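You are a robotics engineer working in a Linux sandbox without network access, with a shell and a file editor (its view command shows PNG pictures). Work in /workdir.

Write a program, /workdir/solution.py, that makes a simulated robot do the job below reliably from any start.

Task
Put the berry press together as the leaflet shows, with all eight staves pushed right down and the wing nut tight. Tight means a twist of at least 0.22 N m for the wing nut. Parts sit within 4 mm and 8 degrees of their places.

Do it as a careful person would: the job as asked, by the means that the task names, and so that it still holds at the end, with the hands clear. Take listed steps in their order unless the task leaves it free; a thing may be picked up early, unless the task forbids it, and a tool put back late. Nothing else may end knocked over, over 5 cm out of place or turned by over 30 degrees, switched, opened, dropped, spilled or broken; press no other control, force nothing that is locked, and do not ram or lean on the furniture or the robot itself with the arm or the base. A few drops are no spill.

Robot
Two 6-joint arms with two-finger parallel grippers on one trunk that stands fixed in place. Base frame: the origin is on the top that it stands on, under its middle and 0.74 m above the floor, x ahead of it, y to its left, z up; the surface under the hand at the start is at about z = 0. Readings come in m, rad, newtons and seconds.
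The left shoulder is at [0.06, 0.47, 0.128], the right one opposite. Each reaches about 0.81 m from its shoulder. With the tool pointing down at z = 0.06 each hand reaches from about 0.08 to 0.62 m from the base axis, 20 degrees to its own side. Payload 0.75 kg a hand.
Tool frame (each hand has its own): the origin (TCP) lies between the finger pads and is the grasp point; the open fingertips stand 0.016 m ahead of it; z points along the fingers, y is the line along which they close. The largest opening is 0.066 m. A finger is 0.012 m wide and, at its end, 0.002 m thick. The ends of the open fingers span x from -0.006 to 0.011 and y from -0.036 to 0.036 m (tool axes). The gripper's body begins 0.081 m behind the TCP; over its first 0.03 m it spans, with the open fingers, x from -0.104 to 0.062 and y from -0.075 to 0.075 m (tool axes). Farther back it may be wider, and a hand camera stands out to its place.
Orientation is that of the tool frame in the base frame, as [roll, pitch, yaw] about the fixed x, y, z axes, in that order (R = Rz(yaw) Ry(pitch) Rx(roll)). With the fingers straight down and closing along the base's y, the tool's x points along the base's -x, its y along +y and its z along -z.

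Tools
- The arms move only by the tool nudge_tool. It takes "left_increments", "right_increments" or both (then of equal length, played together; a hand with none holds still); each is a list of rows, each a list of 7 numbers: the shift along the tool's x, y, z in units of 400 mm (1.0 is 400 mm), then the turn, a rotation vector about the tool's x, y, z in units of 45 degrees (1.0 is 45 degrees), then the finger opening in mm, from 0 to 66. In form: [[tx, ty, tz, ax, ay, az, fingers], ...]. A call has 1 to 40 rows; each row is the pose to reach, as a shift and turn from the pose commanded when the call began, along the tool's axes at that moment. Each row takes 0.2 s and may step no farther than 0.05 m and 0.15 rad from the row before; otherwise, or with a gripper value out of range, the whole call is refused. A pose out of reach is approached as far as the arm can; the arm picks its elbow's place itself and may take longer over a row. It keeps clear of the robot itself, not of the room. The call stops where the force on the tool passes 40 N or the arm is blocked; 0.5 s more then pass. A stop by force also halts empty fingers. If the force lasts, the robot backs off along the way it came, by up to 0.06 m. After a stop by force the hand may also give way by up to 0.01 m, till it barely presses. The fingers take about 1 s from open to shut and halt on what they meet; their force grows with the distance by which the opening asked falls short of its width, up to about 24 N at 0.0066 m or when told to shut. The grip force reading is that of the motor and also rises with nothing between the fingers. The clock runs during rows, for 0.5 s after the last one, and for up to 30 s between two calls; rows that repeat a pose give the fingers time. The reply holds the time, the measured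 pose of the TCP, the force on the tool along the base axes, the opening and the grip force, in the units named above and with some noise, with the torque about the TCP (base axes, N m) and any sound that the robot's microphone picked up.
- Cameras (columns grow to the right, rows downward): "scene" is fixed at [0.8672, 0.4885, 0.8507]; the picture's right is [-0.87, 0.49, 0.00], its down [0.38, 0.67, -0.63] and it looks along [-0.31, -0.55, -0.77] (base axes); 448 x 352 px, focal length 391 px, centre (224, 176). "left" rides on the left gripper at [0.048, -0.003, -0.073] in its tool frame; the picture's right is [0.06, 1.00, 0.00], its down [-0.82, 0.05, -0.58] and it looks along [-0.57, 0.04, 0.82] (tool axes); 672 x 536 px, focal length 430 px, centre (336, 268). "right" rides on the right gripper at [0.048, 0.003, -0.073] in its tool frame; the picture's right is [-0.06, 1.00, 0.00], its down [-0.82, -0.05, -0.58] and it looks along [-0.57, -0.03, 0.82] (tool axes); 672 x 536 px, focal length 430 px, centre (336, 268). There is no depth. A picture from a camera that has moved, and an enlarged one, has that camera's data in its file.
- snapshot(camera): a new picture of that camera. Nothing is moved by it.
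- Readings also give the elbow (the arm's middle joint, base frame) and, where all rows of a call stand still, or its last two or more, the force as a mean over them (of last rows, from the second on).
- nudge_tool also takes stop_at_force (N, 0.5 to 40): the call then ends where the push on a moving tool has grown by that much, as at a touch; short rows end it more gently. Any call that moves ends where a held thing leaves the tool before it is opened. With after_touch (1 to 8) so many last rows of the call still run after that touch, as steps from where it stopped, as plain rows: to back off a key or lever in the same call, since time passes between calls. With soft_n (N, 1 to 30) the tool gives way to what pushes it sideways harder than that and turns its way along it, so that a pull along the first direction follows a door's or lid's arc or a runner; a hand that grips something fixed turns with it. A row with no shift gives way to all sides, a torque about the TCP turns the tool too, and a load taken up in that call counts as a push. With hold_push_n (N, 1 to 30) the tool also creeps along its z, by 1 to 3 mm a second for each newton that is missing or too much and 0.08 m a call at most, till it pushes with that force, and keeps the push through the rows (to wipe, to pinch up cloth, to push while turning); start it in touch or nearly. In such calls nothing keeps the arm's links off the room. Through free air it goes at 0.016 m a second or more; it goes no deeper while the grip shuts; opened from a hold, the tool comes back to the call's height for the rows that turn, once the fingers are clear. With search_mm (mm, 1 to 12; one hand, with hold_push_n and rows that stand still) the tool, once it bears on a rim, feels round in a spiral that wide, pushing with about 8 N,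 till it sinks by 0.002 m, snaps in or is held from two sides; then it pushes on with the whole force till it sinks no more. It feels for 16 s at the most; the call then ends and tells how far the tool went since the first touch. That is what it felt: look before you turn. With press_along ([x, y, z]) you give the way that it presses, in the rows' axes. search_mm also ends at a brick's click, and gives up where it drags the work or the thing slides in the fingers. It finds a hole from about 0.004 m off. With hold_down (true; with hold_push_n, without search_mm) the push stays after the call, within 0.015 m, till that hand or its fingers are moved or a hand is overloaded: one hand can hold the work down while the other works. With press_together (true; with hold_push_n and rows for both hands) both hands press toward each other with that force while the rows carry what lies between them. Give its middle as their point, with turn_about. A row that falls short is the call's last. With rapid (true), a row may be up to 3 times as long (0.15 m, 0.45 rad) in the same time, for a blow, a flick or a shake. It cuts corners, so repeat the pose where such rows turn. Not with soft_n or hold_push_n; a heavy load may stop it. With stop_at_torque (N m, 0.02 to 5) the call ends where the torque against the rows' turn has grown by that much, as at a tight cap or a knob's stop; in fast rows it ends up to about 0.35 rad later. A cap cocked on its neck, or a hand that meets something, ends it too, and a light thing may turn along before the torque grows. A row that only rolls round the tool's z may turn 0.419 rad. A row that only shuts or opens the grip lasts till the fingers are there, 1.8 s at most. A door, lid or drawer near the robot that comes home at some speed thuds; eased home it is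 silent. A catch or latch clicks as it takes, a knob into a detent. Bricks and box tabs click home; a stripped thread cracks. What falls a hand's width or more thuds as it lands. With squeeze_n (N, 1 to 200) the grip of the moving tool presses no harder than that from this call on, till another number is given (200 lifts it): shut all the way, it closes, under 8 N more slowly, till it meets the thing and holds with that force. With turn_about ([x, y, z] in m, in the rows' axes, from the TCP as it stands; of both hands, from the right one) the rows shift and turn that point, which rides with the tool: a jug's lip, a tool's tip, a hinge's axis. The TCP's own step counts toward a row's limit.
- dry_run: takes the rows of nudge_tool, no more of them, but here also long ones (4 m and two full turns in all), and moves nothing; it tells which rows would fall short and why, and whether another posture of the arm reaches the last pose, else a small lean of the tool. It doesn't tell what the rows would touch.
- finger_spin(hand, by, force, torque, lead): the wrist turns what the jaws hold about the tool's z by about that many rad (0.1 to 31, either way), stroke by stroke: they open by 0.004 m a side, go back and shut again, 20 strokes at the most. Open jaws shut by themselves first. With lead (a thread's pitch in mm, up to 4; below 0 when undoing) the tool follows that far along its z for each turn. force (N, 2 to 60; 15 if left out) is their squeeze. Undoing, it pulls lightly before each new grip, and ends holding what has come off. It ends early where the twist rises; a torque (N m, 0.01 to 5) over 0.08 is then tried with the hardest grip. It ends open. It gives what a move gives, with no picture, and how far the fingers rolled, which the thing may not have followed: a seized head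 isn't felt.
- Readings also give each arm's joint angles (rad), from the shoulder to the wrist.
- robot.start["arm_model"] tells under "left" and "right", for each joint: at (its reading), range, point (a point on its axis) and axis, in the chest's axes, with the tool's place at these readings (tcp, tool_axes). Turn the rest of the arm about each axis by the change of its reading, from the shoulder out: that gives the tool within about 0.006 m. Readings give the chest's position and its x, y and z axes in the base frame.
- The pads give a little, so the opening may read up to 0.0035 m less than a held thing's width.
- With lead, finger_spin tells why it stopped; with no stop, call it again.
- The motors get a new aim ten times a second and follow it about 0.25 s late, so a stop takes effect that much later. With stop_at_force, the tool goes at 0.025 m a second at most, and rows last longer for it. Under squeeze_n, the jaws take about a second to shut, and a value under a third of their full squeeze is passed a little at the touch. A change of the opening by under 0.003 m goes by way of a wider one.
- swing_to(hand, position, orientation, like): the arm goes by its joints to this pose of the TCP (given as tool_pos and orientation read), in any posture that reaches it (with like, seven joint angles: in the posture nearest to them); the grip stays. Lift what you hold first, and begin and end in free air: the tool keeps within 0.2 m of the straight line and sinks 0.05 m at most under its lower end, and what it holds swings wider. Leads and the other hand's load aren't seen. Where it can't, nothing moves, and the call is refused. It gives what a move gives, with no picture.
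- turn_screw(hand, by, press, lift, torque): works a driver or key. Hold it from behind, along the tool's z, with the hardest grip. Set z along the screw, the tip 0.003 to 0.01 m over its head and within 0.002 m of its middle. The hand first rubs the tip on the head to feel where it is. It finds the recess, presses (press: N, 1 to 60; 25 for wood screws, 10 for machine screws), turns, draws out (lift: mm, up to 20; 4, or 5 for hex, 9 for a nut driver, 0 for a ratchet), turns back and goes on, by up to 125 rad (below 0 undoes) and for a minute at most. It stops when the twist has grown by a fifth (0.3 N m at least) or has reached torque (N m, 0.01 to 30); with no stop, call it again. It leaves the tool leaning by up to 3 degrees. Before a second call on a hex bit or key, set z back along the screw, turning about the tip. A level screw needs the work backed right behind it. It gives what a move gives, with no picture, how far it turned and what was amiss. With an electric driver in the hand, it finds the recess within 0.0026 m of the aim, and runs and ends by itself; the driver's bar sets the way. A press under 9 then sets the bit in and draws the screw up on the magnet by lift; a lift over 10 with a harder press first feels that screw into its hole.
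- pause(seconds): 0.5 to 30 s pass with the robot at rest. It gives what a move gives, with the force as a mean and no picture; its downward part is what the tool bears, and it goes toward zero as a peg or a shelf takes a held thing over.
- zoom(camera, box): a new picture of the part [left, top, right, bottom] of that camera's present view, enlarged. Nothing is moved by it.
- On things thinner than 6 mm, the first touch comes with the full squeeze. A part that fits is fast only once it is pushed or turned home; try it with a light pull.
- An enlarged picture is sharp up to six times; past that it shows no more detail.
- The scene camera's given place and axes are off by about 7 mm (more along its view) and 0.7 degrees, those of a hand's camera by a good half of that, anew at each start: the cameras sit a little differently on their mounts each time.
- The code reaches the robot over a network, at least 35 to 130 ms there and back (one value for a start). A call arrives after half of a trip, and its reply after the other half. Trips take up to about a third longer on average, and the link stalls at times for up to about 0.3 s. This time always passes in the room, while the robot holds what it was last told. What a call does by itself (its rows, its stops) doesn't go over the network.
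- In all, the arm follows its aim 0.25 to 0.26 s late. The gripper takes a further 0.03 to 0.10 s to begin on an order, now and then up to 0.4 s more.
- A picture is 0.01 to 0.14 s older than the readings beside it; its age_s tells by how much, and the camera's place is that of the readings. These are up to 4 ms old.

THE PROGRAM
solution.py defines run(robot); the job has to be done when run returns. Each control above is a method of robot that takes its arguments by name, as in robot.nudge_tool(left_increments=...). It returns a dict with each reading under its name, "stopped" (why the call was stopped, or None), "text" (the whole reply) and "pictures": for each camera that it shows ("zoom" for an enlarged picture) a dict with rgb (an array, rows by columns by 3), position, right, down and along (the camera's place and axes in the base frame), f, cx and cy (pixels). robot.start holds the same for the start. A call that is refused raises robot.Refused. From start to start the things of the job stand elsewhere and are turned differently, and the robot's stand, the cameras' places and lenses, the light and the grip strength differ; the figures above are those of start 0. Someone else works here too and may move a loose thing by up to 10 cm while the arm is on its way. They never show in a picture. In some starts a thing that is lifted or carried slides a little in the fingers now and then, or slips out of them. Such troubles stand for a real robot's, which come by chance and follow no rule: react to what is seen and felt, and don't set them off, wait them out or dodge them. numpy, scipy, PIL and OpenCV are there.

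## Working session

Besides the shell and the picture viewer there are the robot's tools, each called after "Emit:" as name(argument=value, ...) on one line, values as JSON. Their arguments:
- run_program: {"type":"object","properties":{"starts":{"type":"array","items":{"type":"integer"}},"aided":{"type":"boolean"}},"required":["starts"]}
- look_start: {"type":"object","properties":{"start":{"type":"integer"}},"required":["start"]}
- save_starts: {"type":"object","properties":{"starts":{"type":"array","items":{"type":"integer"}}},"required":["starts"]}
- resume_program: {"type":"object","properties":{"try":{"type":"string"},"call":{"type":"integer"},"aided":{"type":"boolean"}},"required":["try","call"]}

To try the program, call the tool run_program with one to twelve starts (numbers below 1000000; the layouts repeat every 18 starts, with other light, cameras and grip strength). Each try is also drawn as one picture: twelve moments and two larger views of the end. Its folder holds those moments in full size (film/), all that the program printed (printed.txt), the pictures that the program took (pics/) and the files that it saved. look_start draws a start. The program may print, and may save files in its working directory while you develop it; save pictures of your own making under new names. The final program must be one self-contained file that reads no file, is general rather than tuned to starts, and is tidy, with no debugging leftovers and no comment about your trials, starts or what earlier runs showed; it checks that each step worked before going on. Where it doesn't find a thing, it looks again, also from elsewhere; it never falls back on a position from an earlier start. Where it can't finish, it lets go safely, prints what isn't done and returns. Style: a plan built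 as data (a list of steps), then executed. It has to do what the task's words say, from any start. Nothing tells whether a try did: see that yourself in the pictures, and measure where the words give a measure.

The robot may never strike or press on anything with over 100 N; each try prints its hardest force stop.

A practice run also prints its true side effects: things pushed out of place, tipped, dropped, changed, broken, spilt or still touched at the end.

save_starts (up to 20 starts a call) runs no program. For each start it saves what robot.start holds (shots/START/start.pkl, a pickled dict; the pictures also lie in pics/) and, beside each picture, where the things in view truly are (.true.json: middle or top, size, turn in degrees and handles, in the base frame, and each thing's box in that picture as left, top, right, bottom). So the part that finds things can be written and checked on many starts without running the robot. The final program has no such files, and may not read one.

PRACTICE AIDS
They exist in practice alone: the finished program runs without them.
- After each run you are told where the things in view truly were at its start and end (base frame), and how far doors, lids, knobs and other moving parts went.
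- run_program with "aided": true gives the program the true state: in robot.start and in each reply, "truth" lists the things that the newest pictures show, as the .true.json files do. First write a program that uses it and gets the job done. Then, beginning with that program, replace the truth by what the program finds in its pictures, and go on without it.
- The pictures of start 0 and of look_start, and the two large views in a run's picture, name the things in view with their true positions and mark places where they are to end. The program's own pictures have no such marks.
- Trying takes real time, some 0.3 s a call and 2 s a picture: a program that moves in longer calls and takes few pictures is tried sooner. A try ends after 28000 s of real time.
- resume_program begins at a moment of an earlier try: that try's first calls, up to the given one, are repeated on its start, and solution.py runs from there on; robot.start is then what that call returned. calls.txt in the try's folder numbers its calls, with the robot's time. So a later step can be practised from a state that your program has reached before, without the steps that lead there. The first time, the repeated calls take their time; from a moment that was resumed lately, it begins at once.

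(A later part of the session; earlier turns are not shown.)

```bash
cd /workdir; cat src/j_handling.py
```

```text
# ---------------------------------------------------------------- moving things about

HOVER = 25 * MM
LIFTS = sorted(itertools.product((0, 0.05, 0.1, 0.17, 0.27), repeat=2), key=sum)


class Handling(World):
    """Carrying, picking, putting down and searching, with either arm."""

    def clearance(self, arm, q, obstacles):
        bodies = arm.bodies(q, max(arm.width, arm.opening))
        if arm.held:
            bodies.append((arm.held.shape, bodies[2][1] @ arm.held.local))
        return min(obstacles.gap(bodies), obstacles.height(bodies))

    def route(self, arm, goal):
        """Goals that lead the arm to other joint angles, over whatever is in between."""
        obstacles = self.obstacles(arm, arm.held)
        ends = [(self.clearance(arm, q, obstacles), arm.pose_at(q)) for q in (arm.q, goal)]

        def is_free(q, growth, ample):
            away = [step_between(T, arm.pose_at(q)) for _, T in ends]
            need = min(gap - 2.5 * MM + growth * (norm(s[:3]) + 0.1 * norm(s[3:])) for (gap, _), s in zip(ends, away))
            return self.clearance(arm, q, obstacles) >= min(need, ample)

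        for room, (first, last) in itertools.product(((0.08, 22 * MM), (0.01, 10 * MM)), LIFTS):
            corners = [arm.q, arm.raised(arm.q, first), arm.raised(goal, last), goal]
            legs = [(a, b) for a, b in itertools.pairwise(corners) if norm(a - b) > 1e-6]
            if all(is_free(q, *room) for a, b in legs for q in arm.sweep(a, b, 0.02)):
                return [q for a, b in legs for q in arm.sweep(a, b, 0.03 if arm.held else 0.042)]
        raise Trouble(f"the {arm.name} arm finds no free way")

    def travel(self, arm, T, direction=-EZ):
        """Takes the tool to T by a free way, arriving along a direction."""
        if not arm.in_step:
            arm.regain_step()
        arrival = arm.run_up(T, direction)
        arm.follow(self.route(arm, arrival[0]) + arrival[1:])
        self.check_hold(arm)

    def rest(self, arm):
        """Folds the arm away at its own side of the table."""
        T = pose(arm.shoulder + [0.25, 0.03 * arm.side, 0.15], DOWN)
        if norm(arm.position - T[:3, 3]) > 0.04:
            self.travel(arm, T)

    def make_way(self, arm):
        self.rest(next(other for other in self.arms if other is not arm))

    def withdraw(self, arm, *offsets):
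        """Moves the tool off in a straight line, by the first of the offsets that is within reach."""
        for offset in offsets:
            if arm.joints_for(moved(arm.pose_at(arm.goal), offset)) is not None:
                goals = arm.onward(offset, 12 * MM)
                arm.follow(goals + goals[-1:], free=False)
                return
        arm.follow(arm.sweep(arm.goal, arm.raised(arm.goal, 0.05), 0.015), free=False)

    # ---- looking for things

    def survey_poses(self, arm, place):
        """Poses from which the hand's camera looks down at a place, the steepest first."""
        heading = heading_of(place - arm.shoulder)
        for distance, pitch in itertools.product((0.3, 0.38), np.arange(-15, 36, 10) * DEG):
            axes = turn(EZ, heading) @ turn(EY, -pitch) @ pose(axes=DOWN)
            sight = arm.mount[:3, 3] + distance * np.array([-np.sin(17 * DEG), 0, np.cos(17 * DEG)])
            T = pose(place - axes[:3, :3] @ sight, axes)
            q = arm.joints_for(T, 0.1)
            if q is not None and self.clearance(arm, q, self.obstacles(arm, arm.held)) > 25 * MM:
                yield T

    def inspect(self, arm, place, without=(), landmarks=3):
        """Brings the hand's camera over a place and takes a picture; None if it cannot get there."""
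        T = next(self.survey_poses(arm, place), None)
        if T is None:
            return None
        self.travel(arm, T)
        return self.look(arm, without, landmarks)

    def nearest_arm(self, place):
        return min(self.arms, key=lambda arm: norm(arm.shoulder - place) + 9 * bool(arm.held))

    def search(self, things):
        """Looks for things that are not found, farther and farther afield and from more sides."""
        def missing():
            return [thing for thing in things if not thing.found]

        for thing in missing():
            if thing.seen:
                self.discover(self.zoom(thing.position, 0.3), self.scene, self.cells(thing.position, 0.11), [thing])
        if missing():
            for arm in self.arms:
                self.rest(arm)
            self.discover(self.mosaic(self.cells()), self.scene, self.cells(), missing())
        places = apply(self.board.pose, [[x, y, 0] for y in (0.27, -0.33, -0.02) for x in (-0.1, 0.08)])
        for leniency, place in itertools.product((0, 0.1), [t.position for t in missing() if t.seen] + list(places)):
            if not missing():
                return
            arm = self.nearest_arm(place)
            self.make_way(arm)
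            view = self.inspect(arm, place)
            if view:
                self.discover(view, arm.camera, self.cells(place, 0.2), missing(), leniency)
        if missing():
            raise Trouble(f"the {missing()[0].kind.name} is not to be found")

    def sight(self, arm, thing, shifted=2 * MM):
        """Learns with the hand's camera just where a loose thing is; False if it is not where it was."""
        view = self.look(arm, [thing])
        thing.loosen(spread_of(np.array([shifted, shifted, 0.5 * MM]), np.array([1, 1, 3]) * DEG))
        if self.see(view, arm.camera, thing, 0.5):
            self.ground(thing)
            return True
        thing.found = False
        self.discover(view, arm.camera, self.cells(thing.position, 0.11), [thing])
        return False

    # ---- holding things

    def shut_on(self, arm, thing, spot):
        """Shuts the fingers on a thing, which comes to lie square and midway between them."""
        T, opening = thing.pose, arm.opening
        arm.set_opening(0)
        if not -4.5 * MM < arm.width - spot.width < 2.5 * MM:
            width = arm.width
            arm.set_opening(opening)
            self.withdraw(arm, -STAND_OFF * arm.pose[:3, 2])
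            thing.loosen(spread_of(np.array([4, 4, 1]) * MM, np.array([2, 2, 8]) * DEG))
            raise Trouble(f"the fingers missed the {thing.kind.name}, shutting to {width / MM:.0f} mm")
        tool, centre, across = arm.pose, apply(T, spot.centre), T[:3, :3] @ spot.across
        y = tool[:3, 1]
        squared = pose(centre - y * (y @ (centre - tool[:3, 3])), aligning(across * np.sign(across @ y), y)) @ pose(-centre)
        thing.put(squared @ T, spread_of(np.array([1.5, 0.6, 1.5]) * MM, np.array([1.5, 3, 1.5]) * DEG, tool), arm)
        arm.held, arm.hold = thing, spot

    def check_hold(self, arm):
        if arm.held and arm.width < arm.hold.width - 6 * MM:
            thing, arm.held = arm.held, None
            thing.attach(None)
            thing.found = False
            raise Trouble(f"the {thing.kind.name} slipped out of the fingers")

    def see_held(self, view, arm):
        """Learns how the held thing lies in the fingers, where it may have slid or swung."""
        thing = arm.held
        about = carry(apply(thing.pose, arm.hold.centre), thing.position)
        slip = about @ spread_of(np.array([1, 0.2, 1]) * MM, np.array([0.4, 2, 0.4]) * DEG, arm.pose) @ about.T
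        thing.loosen(0.2 ** 2 * slip)
        if not self.see(view, arm.camera, thing, 0.3 if thing.kind is NUT else 0.42, (1.5 ** 2 * slip, 6 ** 2 * slip)):
            raise Trouble(f"the {thing.kind.name} is not to be made out in the fingers")

    def let_go(self, arm, wider, parent=None):
        thing, arm.held = arm.held, None
        thing.attach(parent)
        arm.set_opening(arm.hold.width + wider)

    def close_in(self, arm, T):
        """Moves the open fingers in along their length, to T."""
        near, back = T @ shift(z=-0.45 * STAND_OFF), T @ shift(z=-6 * MM)
        arm.follow(arm.line(arm.pose_at(arm.goal), near, 12 * MM) + arm.line(near, T, 6 * MM) + [arm.must_reach(T)])
        if norm(arm.position - T[:3, 3]) > 2 * MM:
            arm.follow(arm.line(T, back) + arm.line(back, T, 2.5 * MM))

    def pick(self, arm, thing, grasp):
        arm.opening = grasp.opening
        planned = thing.pose @ grasp.tool
        self.travel(arm, planned @ shift(z=-STAND_OFF), planned[:3, 2])
        if not self.sight(arm, thing):
            raise Trouble(f"the {thing.kind.name} is not where it was")
        grasp = free_grasp(arm, thing, replace(grasp, pinch=replace(grasp.pinch, give=4 * MM)), self.obstacles(arm, thing), -1 * MM)
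        if grasp is None or norm(step_between(thing.pose @ grasp.tool @ shift(z=-STAND_OFF), arm.pose)[:3]) > 25 * MM:
            raise Trouble(f"the {thing.kind.name} lies otherwise than it seemed")
        self.close_in(arm, thing.pose @ grasp.tool)
        self.shut_on(arm, thing, grasp.pinch)
        self.withdraw(arm, 45 * MM * EZ, 30 * MM * (EZ - arm.pose[:3, 2]))
        self.check_hold(arm)

    def put_down(self, arm, goal):
        """Sets the held thing on the table with the pose goal, which may be tilted so that it falls flat."""
        thing = arm.held
        self.travel(arm, moved(goal @ inv(thing.local), HOVER * EZ))
        self.see_held(self.look(arm), arm)
        T = goal @ inv(thing.local)
        obstacles, opening = self.obstacles(arm, thing), arm.hold.width + 14 * MM
        T = moved(T, -EZ * min(obstacles.height([(thing.shape, moved(goal, 0.03 * EZ))]) - 0.029,
                               obstacles.height(hand_bodies(moved(T, 0.03 * EZ), opening)) - 0.03))
        arm.follow(arm.line(arm.pose_at(arm.goal), T, 6 * MM) + [arm.must_reach(T)], free=False)
        self.check_hold(arm)
        self.let_go(arm, 14 * MM)
        thing.left_at.append(thing.position)
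        self.withdraw(arm, -STAND_OFF * T[:3, 2], STAND_OFF * EZ)
        flat = self.fallen_flat(thing.kind, thing.pose)
        doubt = 2 * MM + norm(rotvec(inv(flat) @ thing.pose)) * thing.shape.radius / 3
        thing.put(flat, spread_of(np.array([doubt, doubt, 0.5 * MM]), np.array([1, 1, 5]) * DEG))
        self.sight(arm, thing)

    def fallen_flat(self, kind, T):
        up = max((sign * T[:3, :3] @ kind.rests[0][2, :3] for sign in (1, -1)), key=lambda v: v[2])
        flat = aligning(up, EZ) @ T[:3, :3]
        return pose([*T[:2, 3], self.level(T[:3, 3]) + kind.height(flat)], flat)
```

```bash
cd /workdir; sed -n 268,290p src/k_assembly.py; cat src/i_grasps.py; cat my/tail.py
```

```text
            if plan:
                return inv(base) @ moved(plan[1], -drop * EZ), drop
        return None

    def direct_grasp(self, seat, thing):
        upright = free_grasps(self.builder, thing, self.standing(thing), lambda g: slant(thing.kind, g.held) < MOST_SLANT[thing.kind])
        return next((g for g in itertools.islice(upright, 30) if self.seat_plan(seat, thing, g.held, g.pinch.width)), None)

    def fetch(self, seat):
        """Gets a part for the seat into the builder's hand, by way of the table if it must."""
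        self.search(self.loose(seat.kind))
        thing = min(self.loose(seat.kind), key=lambda t: norm(t.position - self.builder.shoulder))
        for _ in range(5):
            self.search([thing])
            grasp = self.direct_grasp(seat, thing)
            if grasp:
                self.make_way(self.builder)
                return self.pick(self.builder, thing, grasp)
            self.relay(thing, self.builder)
        raise Trouble(f"the {thing.kind.name} cannot be taken the right way")

    def meeting_poses(self, held, taken):
        """Poses for a stave between the hands, its free end towards the builder: the last one used, then others."""


# ---------------------------------------------------------------- ways to take hold of things

STAND_OFF = 55 * MM
STEEPEST = 57 * DEG
TIP_HEIGHT = 1.8 * MM


@dataclass
class Pinch:
    centre: np.ndarray        # where the pads meet the thing, in its frame
    across: np.ndarray        # the line along which they close
    width: float
    depth: float              # how far the fingertips go past the centre
    give: float               # how much higher they may stay, to keep off the table
    skews: tuple = (0,)       # turns against its faces that the squeeze will put right
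    cost: float = 0.0
    pad: float = PAD_MIDDLE


def pinch(centre, across, width, depth, give, **more):
    return Pinch(np.array(centre, float) * MM, np.asarray(across, float), width * MM, depth * MM, give * MM, **more)


RADII = np.c_[circle(1), np.zeros(24)]
PITCHES = (np.array([0, 7.5, 15, 22.5, 30, 34, 38, 45, 52, 56, 60, 67.5, 75, 82.5]) + np.c_[0:360:90].astype(float)).ravel() * DEG
SKEWS = tuple(np.array([0, 14, -14, 28, -28]) * DEG)
PINCHES = {
    CAGE: [pinch(50.5 * u + 25 * EZ, u, 18.3, 3.5, 0) for u in RADII[::3] if abs(u[0]) < 0.9],
    STAVE: [pinch(z * EZ, across, width, 4, 4, skews=SKEWS[:3]) for z in (-20, 20) for across, width in ((EY, 28), (EX, 11))],
    TUBE: [pinch(z * EZ, u, 26, 5, 2) for z in (-21, 21) for u in RADII[:12]],
    PLATE: [pinch(10 * EZ, u, 32, 7, 2) for u in RADII[:12]],
    BLOCK: [pinch(x * EX, EY, 30, 5, 6, skews=SKEWS, cost=abs(x) / 30) for x in (0, -16, 16, -27, 27)]
    + [pinch((x, y, 0), EZ, 16, 4, 0, skews=SKEWS, cost=0.3) for x in (-16, 16) for y in (-7, 7)],
    COLLAR: [pinch((0, 0, 0), u, 34, 5, 5) for u in RADII[:12]] + [pinch(12 * u, EZ, 10, 4, 0, cost=1) for u in RADII[::2]],
    NUT: [pinch((0, 0, 1), u, 26, 7, 3, cost=abs(u[0]), pad=2 * MM) for u in RADII[4:9]],
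}
STAVE_ENDS = {end: pinch(end * 33 * EZ, EX, 11, 7, 0) for end in (-1, 1)}
NUT_BODY = pinch((0, 0, 2), EY, 26, 7, 0, pad=2 * MM)
SPINDLE = pinch(104 * EZ, EY, 11.8, 10, 0)
TOPPLES = {BLOCK: 45 * DEG, COLLAR: 45 * DEG, STAVE: 45 * DEG, PLATE: 25 * DEG, TUBE: 8 * DEG, NUT: 10 * DEG}


@dataclass
class Grasp:
    pinch: Pinch
    tool: np.ndarray          # the tool's pose in the thing's frame as the fingers shut
    held: np.ndarray          # the same once they have squared it
    opening: float
    cost: float = 0.0


def tool_at(spot, z, y):
    """The tool's pose in a thing's frame for a pinch, pointing along z and closing along y."""
    x = cross(y, z)
    return pose(spot.centre + z * (spot.depth - FINGER_TIP) - x * spot.pad, np.c_[x, y, z])


def slant(kind, held):
    """How far a tool that holds a thing like this leans when the thing is the right way up."""
    return float(np.arccos(np.clip(abs(held[2, 2]) if kind.flips else -held[2, 2], -1, 1)))


def release_pose(kind, held):
    """How to turn a thing held like this before letting go: level, or so that it falls level; None if there is no way."""
    rests = [kind.rests[0] @ flip for flip in (UPRIGHT, FLIPPED, turn(EZ, np.pi))[:1 + 2 * kind.flips]]
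    rest = min(rests, key=lambda R: (R @ held)[2, 2])
    z = (rest @ held)[:3, 2]
    tip = np.clip(angle_between(z, -EZ) - 45 * DEG, 0, TOPPLES.get(kind, 0))
    return turn(unit(cross(z, -EZ)), tip) @ rest if angle_between(z, -EZ) - tip < 53 * DEG else None


def reachable_grasps(arm, thing):
    """Grasps from above that the arm can reach, the most natural first."""
    T, found = thing.pose, []
    up = T[2, :3]
    for spot in PINCHES[thing.kind]:
        if abs(spot.across @ up) > 0.6 or spot.centre @ up < -6 * MM:
            continue
        first = EY if abs(spot.across[2]) > 0.5 else EZ
        normal = unit(up - (up @ spot.across) * spot.across)
        for pitch, skewed, sign in itertools.product(PITCHES, spot.skews, (1, -1)):
            z = np.cos(pitch) * first + np.sin(pitch) * cross(spot.across, first)
            if -z @ up < np.cos(STEEPEST):
                continue
            held = tool_at(spot, z, sign * spot.across)
            tool = pose(spot.centre, rot(normal * skewed)) @ pose(-spot.centre) @ held
            q = arm.joints_for(T @ tool, 0.03)
            if q is not None:
                lean = angle_between(z, -up) + (slant(thing.kind, held) if thing.kind is not STAVE else 0)
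                cost = (spot.cost + lean + 2.5 * abs(skewed) + 1.5 * abs(spot.across @ up) + 0.03 * norm(q - arm.q)
                        + 3 * max(0, ELBOW_BEND + 0.5 - q[2]) + 0.3 * abs(q[3]) + 2 * max(0, abs(q[5]) - 2.7))
                opening = spot.width / np.cos(skewed) + 14 * MM * abs(np.tan(skewed)) + 18 * MM
                found.append(Grasp(spot, tool, held, opening, cost))
    return sorted(found, key=lambda grasp: grasp.cost)


def free_grasp(arm, thing, grasp, obstacles, room):
    """The grasp, raised off the table as far as it must be, or None if the hand has no room for it."""
    T = thing.pose @ grasp.tool
    lift = max(0, TIP_HEIGHT - obstacles.height(hand_bodies(T, grasp.opening) + hand_bodies(T, grasp.pinch.width)))
    T = moved(T, lift * EZ)
    if lift > grasp.pinch.give or obstacles.height(hand_bodies(T, grasp.opening)) < TIP_HEIGHT - 0.5 * MM:
        return None
    own = apply(thing.pose, thing.shape.skin)
    for back in (0, 0.4 * STAND_OFF, STAND_OFF):
        q = arm.joints_for(T @ shift(z=-back))
        if q is None or obstacles.gap(arm.bodies(q, grasp.opening)) < room + 0.1 * back:
            return None
        if min(shape.distance(at, own) for shape, at in arm.bodies(q, grasp.opening)[:3]) < 2 * MM:
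            return None
    rise = thing.pose[2, :3] * lift
    return Grasp(grasp.pinch, moved(grasp.tool, rise), moved(grasp.held, rise), grasp.opening, grasp.cost)


def free_grasps(arm, thing, obstacles, suits):
    """Suitable grasps with ample room round the hand, then those with little."""
    grasps = reachable_grasps(arm, thing)
    for room, narrower, higher in np.array([[7, 0, 0], [2.5, 7, 0], [1.5, 10, 2]]) * MM:
        for grasp in filter(suits, grasps):
            spot = replace(grasp.pinch, give=grasp.pinch.give + higher)
            free = free_grasp(arm, thing, replace(grasp, pinch=spot, opening=grasp.opening - narrower), obstacles, room)
            if free:
                yield free


def best_goal(arm, held, opening, goals, rises, fits):
    """Of the poses [(cost, pose)] for a held thing, the easiest that fits and is in reach at each rise above it."""
    options = []
    for cost, goal in goals:
        joints = []
        for rise in rises:
            joints.append(arm.joints_for(moved(goal @ held, rise * EZ), 0.06))
            if joints[-1] is None or abs(joints[-1][5] - joints[0][5]) > 1:
                break
        else:
            q = joints[0]
            options.append((cost + 0.05 * norm(q - arm.q) + 0.5 * abs(q[3]) + 2 * max(0, abs(q[5]) - 2.6)
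                            + 2 * max(0, ELBOW_BEND + 0.6 - min(j[2] for j in joints)), goal, q))
    options.sort(key=lambda option: option[0])
    return next(((cost, goal) for cost, goal, q in options[:120] if fits(goal, arm.bodies(q, opening))), None)


# ======== development harness (not part of the final program)
import copyreg, json, os, pickle, sys, time, traceback, types
np.set_printoptions(precision=2, suppress=True, linewidth=200)
_G = globals()
_S = dict(calls=0, n=0, log=None, robot=None, t=0, truth=None, step='')
def _L(*a): print('[%d %.0f]' % (_S['calls'], _S['t']), *a, file=_S['log'], flush=True)
class _Robot:
    def __init__(s, r): s.r, s.start, s.Refused = r, r.start, r.Refused
    def __getattr__(s, name):
        def f(**k):
            r = getattr(s.r, name)(**k); _S['calls'] += 1; _S['t'] = r.get('t', _S['t'])
            if r.get('truth') and r.get('pictures'): _S['truth'] = r['truth']
            opts = {a: b for a, b in k.items() if 'increments' not in a and name != 'swing_to'}
            if r.get('stopped') or (opts and name not in ('zoom', 'snapshot')): _L(name, opts, '|', r.get('stopped'), '|', [l for l in r['text'].split('\n') if not l.startswith(('left_', 'right_', 'chest', 't:'))])
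            elif 'sound' in r.get('text', '') or 'heard' in r.get('text', ''): _L('SOUND', [l for l in r['text'].split('\n') if 'sound' in l or 'heard' in l])
            return r
        return f
class _P(pickle.Pickler):
    def persistent_id(s, o):
        if isinstance(o, _Robot): return ('robot',)
        if isinstance(o, (Kind, Shape)):
            for n, v in _G.items():
                if v is o: return ('g', n)
                if isinstance(v, Kind) and v.shape is o: return ('shape', n)
        if isinstance(o, type) and _G.get(o.__name__) is o: return ('g', o.__name__)
class _U(pickle.Unpickler):
    def persistent_load(s, p): return _S['robot'] if p[0] == 'robot' else _G[p[1]] if p[0] == 'g' else _G[p[1]].shape
def _name(w, f):
    return f.kind.name.split()[-1] if isinstance(f, Thing) else 'board' if f is w.board else f.name if isinstance(f, Arm) else 'cam'
_match = World.match
def _shape_name(s):
    for n, v in _G.items():
        if v is s or (isinstance(v, Kind) and v.shape is s): return n
    return 'F%d' % (1 if s is FINGERS[1] else -1)
def _mat(w, view, camera, frame, bodies, others, *a, **k):
    m = _match(w, view, camera, frame, bodies, others, *a, **k); _S['n'] += 1
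    if not hasattr(view, 'id'):
        view.id = _S['n']; cv2.imwrite('view%d.jpg' % view.id, np.ascontiguousarray(view.rgb[..., ::-1]), [1, 96, cv2.IMWRITE_JPEG_SAMPLING_FACTOR, cv2.IMWRITE_JPEG_SAMPLING_FACTOR_444])
    cam = 'scene' if camera is w.scene else camera.parent.name; m.n = _S['n']
    near = [b for b in others if b[0] is LEAFLET or norm(b[1][:3, 3] - frame.position) < 0.45]
    with open('sees.pkl', 'ab') as f: pickle.dump((m.n, view.id, view.f, view.centre, view.camera, [(_shape_name(s), T) for s, T in bodies], [(_shape_name(s), T) for s, T in near], frame.position, m.before, m.step, m.score), f)
    _S['log'].write('[%d %.0f]   see#%d %s>%s%s %.2f n%d %s %s sd %s\n' % (_S['calls'], _S['t'], m.n, cam[0], _name(w, frame), '+%d' % (len(bodies) - 1) if len(bodies) > 1 else '', m.score, m.count, (m.step[:3] / MM).round(1), (m.step[3:] / DEG).round(1), (np.sqrt(np.diag(m.before))[:3] / MM).round(1)))
    return m
World.match = _mat
_learn = World.learn
def _lea(w, camera, frame, m):
    if m.n != _S['n']: _L('    took #%d' % m.n)
    return _learn(w, camera, frame, m)
World.learn = _lea
_follow = Arm.follow
def _fol(a, goals, *x, **k):
    r = _follow(a, goals, *x, **k)
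    e = step_between(a.pose_at(goals[-1]), a.pose)
    _L('  %s %d rows at' % (a.name[0], len(goals)), (a.position / MM).round(0), 'err', (e[:3] / MM).round(1), '%.1f°' % (norm(e[3:]) / DEG), 'dq', ((a.q - goals[-1]) * 1e3).round(0), 'w%.1f' % (a.width / MM))
    return r
Arm.follow = _fol
_call = Arm.call
def _cal(a, *x, **k):
    r = _call(a, *x, **k)
    with open('wrench.txt', 'a') as f: print(a.side, int(a.in_step), *a.q, *a.command, *a.wrench, file=f)
    return r
Arm.call = _cal
def _trace(cls, names):
    for n in names:
        def wrapper(f, n):
            def g(s, *a, **k):
                _L(n, *[x.name if isinstance(x, Arm) else x.kind.name if hasattr(x, 'kind') else '' for x in a])
                return f(s, *a, **k)
            return g
        if hasattr(cls, n): setattr(cls, n, wrapper(getattr(cls, n), n))
_trace(Assembly, 'pick put_down relay search inspect shut_on let_go line_up take_back is_seated fetch_stave recover tow grip_nut rake'.split())
def run(robot):
    _S['robot'] = rb = _Robot(robot); _S['log'] = open('log.txt', 'w'); t0 = time.time()
    conf = json.load(open('/workdir/my/conf.json')); plan = make_plan(); first = 0
    if robot.start['t'] > 0.5:
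        job, first, seats, _S['calls'] = _U(open(conf['resume'], 'rb')).load()
        for s, old in zip(plan, seats):
            if s.arguments: s.arguments[0].__dict__.update({k: v for k, v in old[0].__dict__.items() if k in ('thing', 'tight')})
    else: job = Assembly(rb)
    _G['_job'] = job
    def save(k, tag=''): _P(open('ck%d%s.pkl' % (k, tag), 'wb')).dump((job, k, [s.arguments for s in plan], _S['calls']))
    _print = print
    def pr(*a, **k):
        if 'file' not in k: _L('PRINT', *a)
        _print(*a, **k)
    _G['print'] = pr
    try:
        for k in range(first, min(len(plan), conf.get('until', 99))):
            if k in conf.get('skip', []): continue
            if 'exec' in conf: exec(open(conf['exec']).read(), _G, dict(job=job, plan=plan, k=k))
            _L('==== step', k, plan[k].name); save(k); _S['save'] = lambda tag, k=k: (save(k, tag), _L('saved', k, tag))
            if not carry_out(job, plan[k]): print('GAVE UP at', plan[k].name); break
        else: _L('==== end'); save(k + 1)
    except BaseException: print(traceback.format_exc()[-900:])
    for a in job.arms: _L(a.name, 'offsets', a.errors[:6] / DEG, a.errors[6:9] / MM, a.errors[9:11] / DEG, 'mount', step_between(a.mount, a.camera.local)[:3] / MM, 'trim', a.trim.ravel() * 1e3)
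    print('calls', _S['calls'], 'sim %.0f s real %.0f s cpu %.0f s' % (_S['t'], time.time() - t0, time.process_time()))
```

```bash
cd /workdir; cat src/h_world.py; cat src/g_arm.py
```

```text
# ---------------------------------------------------------------- the table and what is on it

KIT = {PAN: 1, CAGE: 1, STAVE: 8, TUBE: 1, PLATE: 1, BLOCK: 2, COLLAR: 1, NUT: 1}
SURE_MATCH = {PAN: 0.4, CAGE: 0.45, STAVE: 0.6, TUBE: 0.56, PLATE: 0.5, BLOCK: 0.62, COLLAR: 0.65, NUT: 0.5}


class Obstacles:
    """Points on everything that a moving arm must keep off, and the board and table under them."""

    def __init__(self, bodies, board):
        self.points = np.vstack([apply(T, shape.skin) for shape, T in bodies])
        self.board = board

    def gap(self, bodies, far=0.03):
        centre = bodies[0][1][:3, 3]
        near = self.points[np.abs(self.points - centre).max(1) < 0.26]
        return min(shape.distance(T, self.points if shape is LINK else near, far) for shape, T in bodies)

    def height(self, bodies):
        points = np.vstack([apply(T, shape.skin) for shape, T in bodies if shape is not LINK])
        points = points[points[:, 2] < points[:, 2].min() + BOARD_TOP]
        return min(points[:, 2].min(), np.maximum(beyond_board(self.board, points), points[:, 2] - BOARD_TOP).min())


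class World:
    def __init__(self, robot):
        self.robot, self.belief = robot, Belief()
        self.arms = [Arm(robot, self.belief, name) for name in ("left", "right")]
        self.overview = View.of(robot.start["pictures"]["scene"])
        self.scene = Frame(self.belief, None, self.overview.camera,
                           spread_of(np.array([7, 7, 11]) * MM, 0.7 * DEG, self.overview.camera))
        self.board = Frame(self.belief, None, np.eye(4), np.zeros((6, 6)))
        self.leaflet = np.eye(4)
        self.things = [Thing(self.belief, kind) for kind, number in KIT.items() for _ in range(number)]

    def all(self, kind):
        return [thing for thing in self.things if thing.kind is kind]

    def bodies(self, without=()):
        """Everything known but the board, less some things and arms."""
        bodies = [thing.body for thing in self.things if thing.found and thing not in without]
        return bodies + [b for arm in self.arms if arm not in without for b in arm.bodies()] + [(LEAFLET, self.leaflet)]

    def obstacles(self, *without):
        return Obstacles(self.bodies(without), self.board.pose)

    def level(self, points, inset=0.0):
        return BOARD_TOP * (beyond_board(self.board.pose, points) < -inset)

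    # ---- pictures

    def zoom(self, point, size):
        """An enlarged picture from the scene camera of so large a neighbourhood of a point."""
        view = self.overview
        view.camera = self.scene.pose
        whole = np.array([view.width, view.height])
        box = np.round(whole * np.clip(size * view.f / norm(point - view.eye) / view.height, 1 / 6, 1))
        low = np.clip(np.round(view.project(point) - box / 2), 0, whole - box)
        return self.enlarged(low, low + box)

    def enlarged(self, low, high):
        reply = self.robot.zoom(camera="scene", box=[int(x) for x in (*low, *high)])
        view = View.of(reply["pictures"]["zoom"])
        view.camera = self.scene.pose
        return view

    def mosaic(self, places, times=4):
        """One large picture of the places, made of enlarged ones."""
        small = self.overview
        small.camera = self.scene.pose
        size = np.array([small.width, small.height])
        rgb = cv2.resize(small.rgb, None, fx=times, fy=times, interpolation=cv2.INTER_CUBIC)
        mask = np.ones(rgb.shape[:2], bool)
        pixels = small.project([p + [*corner, z] for p in places for corner in centred(CELL, CELL) / 1.5 for z in (0, 0.05)])
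        for tile in np.unique(pixels[small.shows(pixels)] * times // size, axis=0).astype(int):
            (u, v), (width, height) = tile * size, size
            picture = self.enlarged(tile * size // times, (tile + 1) * size // times).rgb
            rgb[v:v + height, u:u + width] = cv2.resize(picture, (int(width), int(height)))
            mask[v + 3:v + height - 3, u + 3:u + width - 3] = False
        return View(rgb, small.f * times, (small.centre + 0.5) * times - 0.5, self.scene.pose, mask)

    # ---- learning from pictures

    def doubt(self, camera, frame):
        """How the frame's pose, as the camera sees it, depends on the belief's errors."""
        return frame.rates() - carry(camera.position, frame.position) @ camera.rates()

    def match(self, view, camera, frame, bodies, others, slack=0.0):
        """Fits bodies that move with a frame to a view, within the doubt about that frame and some slack."""
        view.camera = camera.pose
        rates, ray = self.doubt(camera, frame), frame.position - view.eye
        across = 0.12 * MM + 0.25 * norm(ray) / view.f
        noise = spread_of(np.array([across, across, 0.005 * norm(ray)]), across / bodies[0][0].radius, aligning(EZ, ray))
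        before = rates @ self.belief.spread @ rates.T + noise + slack
        found = fit(view, bodies, frame.position, before, others)
        return replace(found, score=found.score * (found.count >= 30), before=before)

    def learn(self, camera, frame, found):
        self.belief.absorb(self.doubt(camera, frame), found.before, found.step, 0.997 * found.spread + 0.003 * found.before)

    def observe(self, view, camera, frame, bodies, others, slack=0.0, least=0.42):
        """Learns from a match if it is good enough."""
        found = self.match(view, camera, frame, bodies, others, slack)
        if found.score >= least:
            self.learn(camera, frame, found)
        return found.score >= least

    def see(self, view, camera, thing, least=0.42, slips=(), group=None, learn=True):
        """Learns where a thing is, by itself or by a group of things that move with it.

        Slips are the spreads, small to large, by which it may have moved; a move has to match clearly better.
        """
        group = group or [thing] + [other for other in self.things if other.parent is thing and thing.kind is CAGE]
        scene = view, camera, thing, [t.body for t in group], self.bodies(group)
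        best, moved_by = self.match(*scene), np.zeros((6, 6))
        for number, slip in enumerate(slips):
            if number == 0 or best.score < least + 0.08:
                other = self.match(*scene, slip)
                if other.score > best.score + 0.04:
                    best, moved_by = other, slip
        if best.score >= least and (learn or moved_by.any()):
            thing.loosen(moved_by)
            self.learn(camera, thing, best)
        return best.score >= least

    def in_sight(self, view, without=()):
        """The things that stand in a view, the nearest first."""
        things = [t for t in self.things if t.found and t not in without and t.parent not in self.arms
                  and (t.position - view.eye) @ view.camera[:3, 2] > 0.03 and view.shows(view.project([t.position]), 20)[0]]
        return sorted(things, key=lambda t: norm(t.position - view.eye))

    def look(self, arm, without=(), landmarks=2):
        """A picture from a hand, with that hand's pose set right by the things that show in it."""
        view = arm.snapshot()
        if not arm.fingers_seen:
            arm.fingers_seen = self.see_fingers(view, arm)
        things = self.in_sight(view, without)
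        if things:
            rates = self.doubt(arm.camera, things[0])[:3]
            if np.trace(rates @ self.belief.spread @ rates.T) > (7 * MM) ** 2:
                bodies = [t.body for t in things] + [(BOARD, self.board.pose)]
                self.observe(view, arm.camera, things[0], bodies, self.bodies(things), spread_of(1.5 * MM, 0.5 * DEG), 0.3)
        for thing in [t for t in things if not t.fitted or t.kind is CAGE][:landmarks]:
            self.see(view, arm.camera, thing, 0.55)
        view.camera = arm.camera.pose
        return view

    def see_fingers(self, view, arm):
        return self.observe(view, arm.camera, arm, hand_bodies(arm.pose, arm.width)[:2], [], spread_of(0.4 * MM, 0.3 * DEG), 0.5)

    def ground(self, thing):
        """Learns from the fact that a loose thing rests on the board or the table."""
        T = thing.pose
        up = max((sign * T[:3, :3] @ rest[2, :3] for rest in thing.kind.rests for sign in (1, -1)), key=lambda v: v[2])
        if thing.kind.fold == 0 and abs(T[2, 2]) < 0.7:
            up = unit(EZ - T[2, 2] * T[:3, 2])
        edge = abs(beyond_board(self.board.pose, thing.position))
        tilt = rotvec(aligning(up, EZ))
        if norm(tilt) < (12 if edge > thing.shape.radius else 4) * DEG and edge > 12 * MM:
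            drop = self.level(thing.position) + thing.kind.height(rot(tilt) @ T[:3, :3]) - T[2, 3]
            self.belief.measure(thing.rates()[2:5], np.r_[drop, tilt[:2]], [0.3 * MM, 0.3 * DEG, 0.3 * DEG])
        else:
            skin = apply(T, thing.shape.skin)
            self.belief.measure(thing.rates()[2:3], np.r_[(self.level(skin, 5 * MM) - skin[:, 2]).max()], [2.5 * MM])

    # ---- finding things

    def find_board(self):
        """Finds the board ahead of the robot and the leaflet behind it, in the scene camera's picture."""
        view, hands = self.overview, [b for arm in self.arms for b in arm.bodies()]

        def best(shape, guesses, spread):
            view.camera = self.scene.pose
            fits = [(fit(view, [(shape, T)], T[:3, 3], spread, hands), T) for T in guesses]
            match, T = max(fits, key=lambda pair: pair[0].score * pair[0].count ** 0.3)
            if match.score < 0.3:
                raise Trouble("the board and the leaflet are not to be seen")
            T = nudged(T, match.step)
            return pose([*T[:2, 3], 0], turn(EZ, heading_of(T[:, 0])))

        guesses = [shift(x, y) for x in np.arange(0.42, 0.63, 0.04) for y in np.arange(-0.1, 0.11, 0.05)]
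        board = best(BOARD, guesses, spread_of(np.array([20, 25, 10]) * MM, np.array([0.6, 0.6, 2.5]) * DEG))
        self.board.put(board, spread_of(np.array([30, 30, 0.1]) * MM, np.array([0.02, 0.02, 2]) * DEG))
        self.observe(view, self.scene, self.board, [(BOARD, board)], hands, least=0.3)
        guesses = [self.board.pose @ shift(-0.23, y) for y in np.arange(-0.16, 0.17, 0.08)]
        self.leaflet = best(LEAFLET, guesses, spread_of(np.array([15, 30, 1]) * MM, np.array([0.3, 0.3, 6]) * DEG))

    def cells(self, centre=None, within=0.0):
        """The middles of the squares in which the table is searched."""
        board = self.board.pose
        places = apply(board, [[x, y, 0] for x in (np.arange(5) - 2.75) * CELL for y in (np.arange(10) - 4.5) * CELL])
        places[:, 2] = (BOARD_TOP + self.level(places, 0.03)) / 2
        if centre is not None:
            places = places[np.abs(places - centre)[:, :2].max(1) < within + CELL / 2]
        return list(places)

    def discover(self, view, camera, places, things, leniency=0.0):
        """Searches places in a view for those of the things that are not found yet."""
        for large in (True, False, False):
            missing = [t for t in things if not t.found and (t.kind.twins > 1) == large]
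            if not missing:
                continue
            view.camera = camera.pose
            known = self.bodies()
            wanted = {kind: sum(t.kind is kind for t in missing) for kind in dict.fromkeys(t.kind for t in missing)}
            matches = spot(covered(view, known), wanted, self.board.pose, places, known)
            taken = [outline_of(view, *t.body) for t in self.in_sight(view) if t.kind.twins == 1]
            seen_from, count = view.camera, len(taken)
            for score, kind, T in sorted(matches, key=lambda m: -m[0] - 3 * m[1].shape.radius):
                thing = next((t for t in missing if t.kind is kind and not t.found), None)
                view.camera = seen_from
                outline = outline_of(view, kind.shape, T)
                if thing and score > SURE_MATCH[kind] - leniency and all(shared(outline, other) < 0.45 for other in taken):
                    taken.append(outline)
                    self.note(view, camera, thing, camera.pose @ inv(seen_from) @ T)
            if len(taken) == count and not large:
                return

    def note(self, view, camera, thing, T):
        """Takes a thing as found at T in a view."""
        ray = T[:3, 3] - camera.position
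        thing.put(T, spread_of(np.array([3 * MM, 3 * MM, 3 * MM + 0.01 * norm(ray)]), 4 * DEG, aligning(EZ, ray)), camera)
        thing.attach(None)
        thing.seen = thing.found = True
        self.see(view, camera, thing, 0.3)
        self.ground(thing)


# ---------------------------------------------------------------- the arms

UPPER_ARM, FOREARM, HAND = np.hypot(0.06, 0.3), 0.3, 0.1997
ELBOW_BEND = np.arctan2(0.06, 0.3)
JOINT_LOW = np.array([-2.9, -1.7, ELBOW_BEND + 0.18, -2.9, 0.2, -2.98])
JOINT_HIGH = np.array([2.9, 1.21, 2.9, 2.9, 2.12, 2.98])
SLIDING_LAG = np.array([3, 10, 8, 3, 4, 3]) * 1e-3
ROLL_STIFFNESS = 7.3
WOBBLE = spread_of(0.5 * MM, 0.15 * DEG)
WIDE_OPEN = 66 * MM
DOWN = np.diag([-1.0, 1.0, -1.0])


def linkage(shoulder, q):
    """The poses of the upper arm, the forearm and the tool, and the tool's Jacobian."""
    side = np.sign(shoulder[1])
    base = rot(-side * q[0] * EZ)
    upper = pose(shoulder, base @ rot((q[1] + ELBOW_BEND) * EY))
    fore = pose(shoulder + UPPER_ARM * upper[:3, 2], base @ rot((q[1] + q[2]) * EY))
    rolled = fore[:3, :3] @ rot(-side * q[3] * EZ)
    axes = rolled @ rot(q[4] * EY) @ rot(-side * q[5] * EZ)
    wrist = fore[:3, 3] + FOREARM * fore[:3, 2]
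    tool = pose(wrist + HAND * axes[:, 2], axes)
    hinges = np.array([-side * EZ, base[:, 1], base[:, 1], -side * fore[:3, 2], rolled[:, 1], -side * axes[:, 2]])
    levers = tool[:3, 3] - [shoulder, shoulder, fore[:3, 3], wrist, wrist, wrist]
    return upper, fore, tool, np.vstack([np.cross(hinges, levers).T, hinges.T])


def solve_joints(shoulder, T):
    """The joint angles, elbow up and wrist bent down, that put the tool at T; None if it is too far."""
    side = np.sign(shoulder[1])
    wrist = T[:3, 3] - HAND * T[:3, 2] - shoulder
    cosine = (wrist @ wrist - UPPER_ARM ** 2 - FOREARM ** 2) / (2 * UPPER_ARM * FOREARM)
    if abs(cosine) > 1:
        return None
    bend, heading = np.arccos(cosine), heading_of(wrist)
    lean = np.arctan2(norm(wrist[:2]), wrist[2]) - np.arctan2(FOREARM * np.sin(bend), UPPER_ARM + FOREARM * cosine)
    rest = rot(-(lean + bend) * EY) @ rot(-heading * EZ) @ T[:3, :3]
    return np.array([-side * heading, lean - ELBOW_BEND, bend + ELBOW_BEND, -side * np.arctan2(rest[1, 2], rest[0, 2]),
                     np.arccos(np.clip(rest[2, 2], -1, 1)), -side * np.arctan2(rest[2, 1], -rest[2, 0])])


def burden(q):
    """How much of its own weight the arm bears at the shoulder and at the elbow, each up to 1."""
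    return np.array([(np.sin(q[1] + ELBOW_BEND) + np.sin(q[1] + q[2])) / 2, np.sin(q[1] + q[2])])


def hand_bodies(T, opening):
    return [(FINGERS[side], T @ shift(y=side * opening / 2)) for side in (-1, 1)] + [(PALM, T)]


class Arm:
    """An arm with soft, sticky joints whose true pose is somewhat off its readings.

    Its errors in the belief: six joint offsets, a shift of its base, two sags, and a wobble that fades as it moves.
    """

    def __init__(self, robot, belief, name):
        self.robot, self.belief, self.name = robot, belief, name
        self.side = 1 if name == "left" else -1
        self.shoulder = np.array([0.06, 0.47 * self.side, 0.128])
        lasting = np.r_[np.array([1.3, 1.1, 1.3, 3, 2.6, 4]) * DEG, [3 * MM] * 3, [0.5 * DEG] * 2]
        self.errors, self.span = np.zeros(17), belief.add(self, np.diag(np.r_[lasting ** 2, np.diag(WOBBLE)]))
        self.q = np.delete(robot.start[f"{name}_joint angles"], 2)
        self.read(robot.start)
        self.goal, self.command, self.in_step = self.q.copy(), self.q.copy(), False
        self.way, self.trim = np.ones(6, int), np.zeros((2, 6))
        self.opening, self.held, self.hold, self.fingers_seen = min(self.width, WIDE_OPEN), None, None, False
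        self.mount = inv(self.as_read(self.q)) @ View.of(robot.start["pictures"][name]).camera
        self.camera = Frame(belief, self, self.mount, spread_of(3.5 * MM, 0.45 * DEG))

    # ---- where it is

    def correct(self, change):
        self.errors += change

    def offsets(self, q):
        return self.errors[:6] + np.r_[0, self.errors[9:11] * burden(q), 0, 0, 0]

    def as_read(self, q):
        return linkage(self.shoulder, q)[2]

    def pose_at(self, q):
        return nudged(moved(self.as_read(q + self.offsets(q)), self.errors[6:9]), self.errors[11:])

    @property
    def pose(self):
        return self.pose_at(self.q)

    @property
    def position(self):
        return self.pose[:3, 3]

    def rates(self):
        jacobian = linkage(self.shoulder, self.q + self.offsets(self.q))[3]
        rates = self.belief.blank()
        rates[:, self.span] = np.c_[jacobian, np.eye(6, 3), jacobian[:, 1:3] * burden(self.q), np.eye(6)]
        return rates

    def joints_for(self, T, margin=0.0):
        """The readings at which the tool truly is at T, or None if it cannot get there."""
        q = solve_joints(self.shoulder, moved(nudged(T, -self.errors[11:]), -self.errors[6:9]))
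        if q is None:
            return None
        q = q - self.offsets(q)
        q[5] = wrap(q[5])
        return q if np.all((q > JOINT_LOW + margin) & (q < JOINT_HIGH - margin / 4)) else None

    def must_reach(self, T):
        q = self.joints_for(T)
        if q is None:
            raise Trouble(f"the {self.name} arm cannot reach {T[:3, 3].round(3)}")
        return q

    def raised(self, q, height):
        """Joint angles with the tool so much higher, drawn in as far as that takes."""
        T = self.pose_at(q)
        for inward in np.arange(0, 0.3, 0.01) if height else ():
            above = self.joints_for(moved(T, height * EZ + inward * unit((self.shoulder - T[:3, 3]) * [1, 1, 0])))
            if above is not None and abs(above[5] - q[5]) < 1:
                return above
        return np.clip(q + height * np.array([0, -2.2, 0, 0, 1.8, 0]), JOINT_LOW, JOINT_HIGH) if height else q

    def bodies(self, q=None, opening=None):
        q, opening = self.q if q is None else q, self.width if opening is None else opening
        upper, fore = linkage(self.shoulder, q + self.offsets(q))[:2]
        return hand_bodies(self.pose_at(q), opening) + [(LINK, upper), (LINK, fore)]

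    def read(self, reply):
        self.width = reply[f"{self.name}_gripper_width"]
        self.wrench = np.r_[reply[f"{self.name}_contact_force"], reply[f"{self.name}_wrist_torque"]]
        axes = Rotation.from_euler("xyz", reply[f"{self.name}_orientation"]).as_matrix()
        self.read_pose(pose(reply[f"{self.name}_tool_pos"], axes), np.delete(reply[f"{self.name}_joint angles"], 2))

    def read_pose(self, T, q):
        _, _, tool, jacobian = linkage(self.shoulder, q)
        weighted = jacobian.T * np.repeat([1, 0.05], 3)
        q = q + np.linalg.solve(weighted @ jacobian + 1e-3 * np.eye(6), weighted @ step_between(tool, T))
        kept = np.exp(-norm(q - self.q) / 0.6 - 0.12 * min(1, norm(q - self.q) / 0.01))
        self.q = q
        self.errors[11:] *= kept
        span, rates = slice(self.span.stop - 6, self.span.stop), self.belief.blank()
        rates[:, span] = kept * np.eye(6)
        self.belief.redefine(span, rates, (1 - kept ** 2) * WOBBLE)

    def snapshot(self):
        view = View.of(self.robot.snapshot(camera=self.name)["pictures"][self.name])
        self.read_pose(view.camera @ inv(self.mount), self.q)
        view.camera = self.camera.pose
        return view

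    # ---- how it moves

    def aim(self, goal):
        """The command that leaves the joints at goal when they arrive the way they last went."""
        sag = np.r_[0, [0.024, 0.006] * burden(goal), 0, 0.002, 0]
        return goal - sag + SLIDING_LAG * (2 * self.way - 1) + self.trim[self.way, range(6)]

    def send(self, commands, **options):
        """Plays joint commands as rows, in as few calls as it takes; returns the last reply."""
        commands = list(commands)
        while True:
            start, rows = self.as_read(self.command), []
            while commands and len(rows) < 40 and (not rows or norm(rows[-1][3:6]) < 3.4):
                step = step_between(self.as_read(self.command), self.as_read(commands[0]))
                most = 0.4 if np.array_equal(self.command[:5], commands[0][:5]) else 0.14
                share = min(1, 0.047 / (norm(step[:3]) + 1e-9), most / (norm(step[3:]) + 1e-9))
                self.command = commands.pop(0) if share == 1 else self.command + (commands[0] - self.command) * min(share, 0.7)
                local = inv(start) @ self.as_read(self.command)
                rows.append([*(local[:3, 3] / 0.4).tolist(), *(rotvec(local) / (45 * DEG)).tolist(), round(self.opening / MM, 2)])
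            reply = self.call("nudge_tool", **{f"{self.name}_increments": rows}, **options)
            if reply["stopped"]:
                self.lose_step()
            if reply["stopped"] and not options:
                raise Trouble(f"the {self.name} arm was stopped: {reply['stopped']}")
            if reply["stopped"] or not commands:
                return reply

    def call(self, control, **arguments):
        try:
            reply = getattr(self.robot, control)(**arguments)
        except self.robot.Refused as refusal:
            raise Trouble(f"{control} was refused: {refusal}") from refusal
        self.read(reply)
        return reply

    def lose_step(self):
        """After a call that chose its own end, the command is known only roughly."""
        self.goal, self.in_step = self.q.copy(), False
        self.command = self.aim(self.goal)

    def regain_step(self):
        T = self.as_read(self.command)
        self.call("swing_to", hand=self.name, position=T[:3, 3].tolist(), like=np.insert(self.command, 2, 0).tolist(),
                  orientation=Rotation.from_matrix(T[:3, :3]).as_euler("xyz").tolist())
        self.in_step = True

    def follow(self, goals, free=True, **options):
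        """Leads the joints through goals, one a row. A free run teaches how far they come to rest off their aim."""
        commands, run = [], np.zeros(6)
        for goal, ahead in zip(goals, [*goals[2:], goals[-1], goals[-1]]):
            way = np.where(np.abs(ahead - self.goal) > 1.5e-3, ahead > self.goal, self.way)
            way = np.where(np.abs(goal - self.goal) > 1e-3, goal > self.goal, way)
            run = run * (way == self.way) + np.abs(goal - self.goal)
            self.way, self.goal = way, goal
            commands.append(self.aim(goal))
        reply = self.send(commands, **options)
        if free and self.in_step:
            error = np.clip(self.goal - self.q, -0.03, 0.03) * (run > 0.008)
            self.trim += 0.3 * error
            self.trim[self.way, range(6)] += 0.45 * error
        return reply

    def sweep(self, start, end, pace=0.04):
        """Goals along a straight way of the joints, easing in and out."""
        poses = [self.as_read(q) for q in np.linspace(start, end, 5)]
        steps = np.abs([step_between(a, b) for a, b in itertools.pairwise(poses)])
        length = 4 * max(max(norm(s[:3]) / pace, norm(s[3:]) / 0.135) for s in steps)
        strides = np.r_[0.4, 0.75, np.ones(max(0, int(np.ceil(length - 2.3)))), 0.75, 0.4] if length > 0.5 else np.ones(1)
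        return [start + (end - start) * share for share in np.cumsum(strides) / strides.sum()]

    def line(self, start, end, pace=8 * MM):
        """Goals along a straight way of the tool."""
        step = step_between(start, end)
        count = int(max(2, np.ceil(norm(step[:3]) / pace), np.ceil(norm(step[3:]) / 0.1)))
        return [self.must_reach(nudged(start, step * k / count)) for k in range(1, count + 1)]

    def onward(self, offset, pace=8 * MM):
        """Goals that carry on from the last one by an offset of the tool."""
        start = self.pose_at(self.goal)
        return self.line(start, moved(start, offset), pace)

    def run_up(self, T, direction, length=12 * MM):
        """Goals that come to T along a direction, with every joint sliding, as it must to end where it is told."""
        goal = self.must_reach(T)
        before = self.joints_for(moved(T, -length * direction))
        if before is None:
            before = 2 * goal - self.must_reach(moved(T, length * direction))
        lead = goal - before
        lead = np.where(lead < -1e-3, -1, 1) * np.maximum(np.abs(lead), 0.013)
        return [goal - lead * share for share in (1, 1, 0.7, 0.45, 0.2, 0, 0)]

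    def miss(self, T, point, direction):
        """How far a point (in the tool's frame) lies sideways of where it would with the tool at T."""
        return norm(cross(apply(T, point) - apply(self.pose, point), direction))

    def settle(self, T, direction, point, tolerance, tries=2):
        """Comes to T again and again until a point on the tool lies within a tolerance of its line."""
        for _ in range(tries):
            error = step_between(self.pose, T)
            if self.miss(T, point, direction) < tolerance and norm(error[:3]) < 3 * MM and norm(error[3:]) < 1.2 * DEG:
                return
            goals = self.run_up(T, direction)
            self.follow(self.sweep(self.goal, goals[0], 0.015) + goals[1:])

    def roll_to(self, angle):
        """Turns the last joint alone."""
        angles = np.linspace(self.goal[5], angle, 2 + int(abs(angle - self.goal[5]) / 0.36))[1:]
        self.follow([np.r_[self.goal[:5], a] for a in (*angles, angle, angle)], free=False)

    def relax(self):
        """Stops pushing: the command comes back to where the joints are."""
        self.goal = self.q.copy()
        calm = self.aim(self.goal) - SLIDING_LAG * (2 * self.way - 1)
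        self.send(np.linspace(self.command, calm, 4)[1:])

    def set_opening(self, opening):
        self.opening = float(np.clip(opening, 0, WIDE_OPEN))
        self.send([self.command])
```

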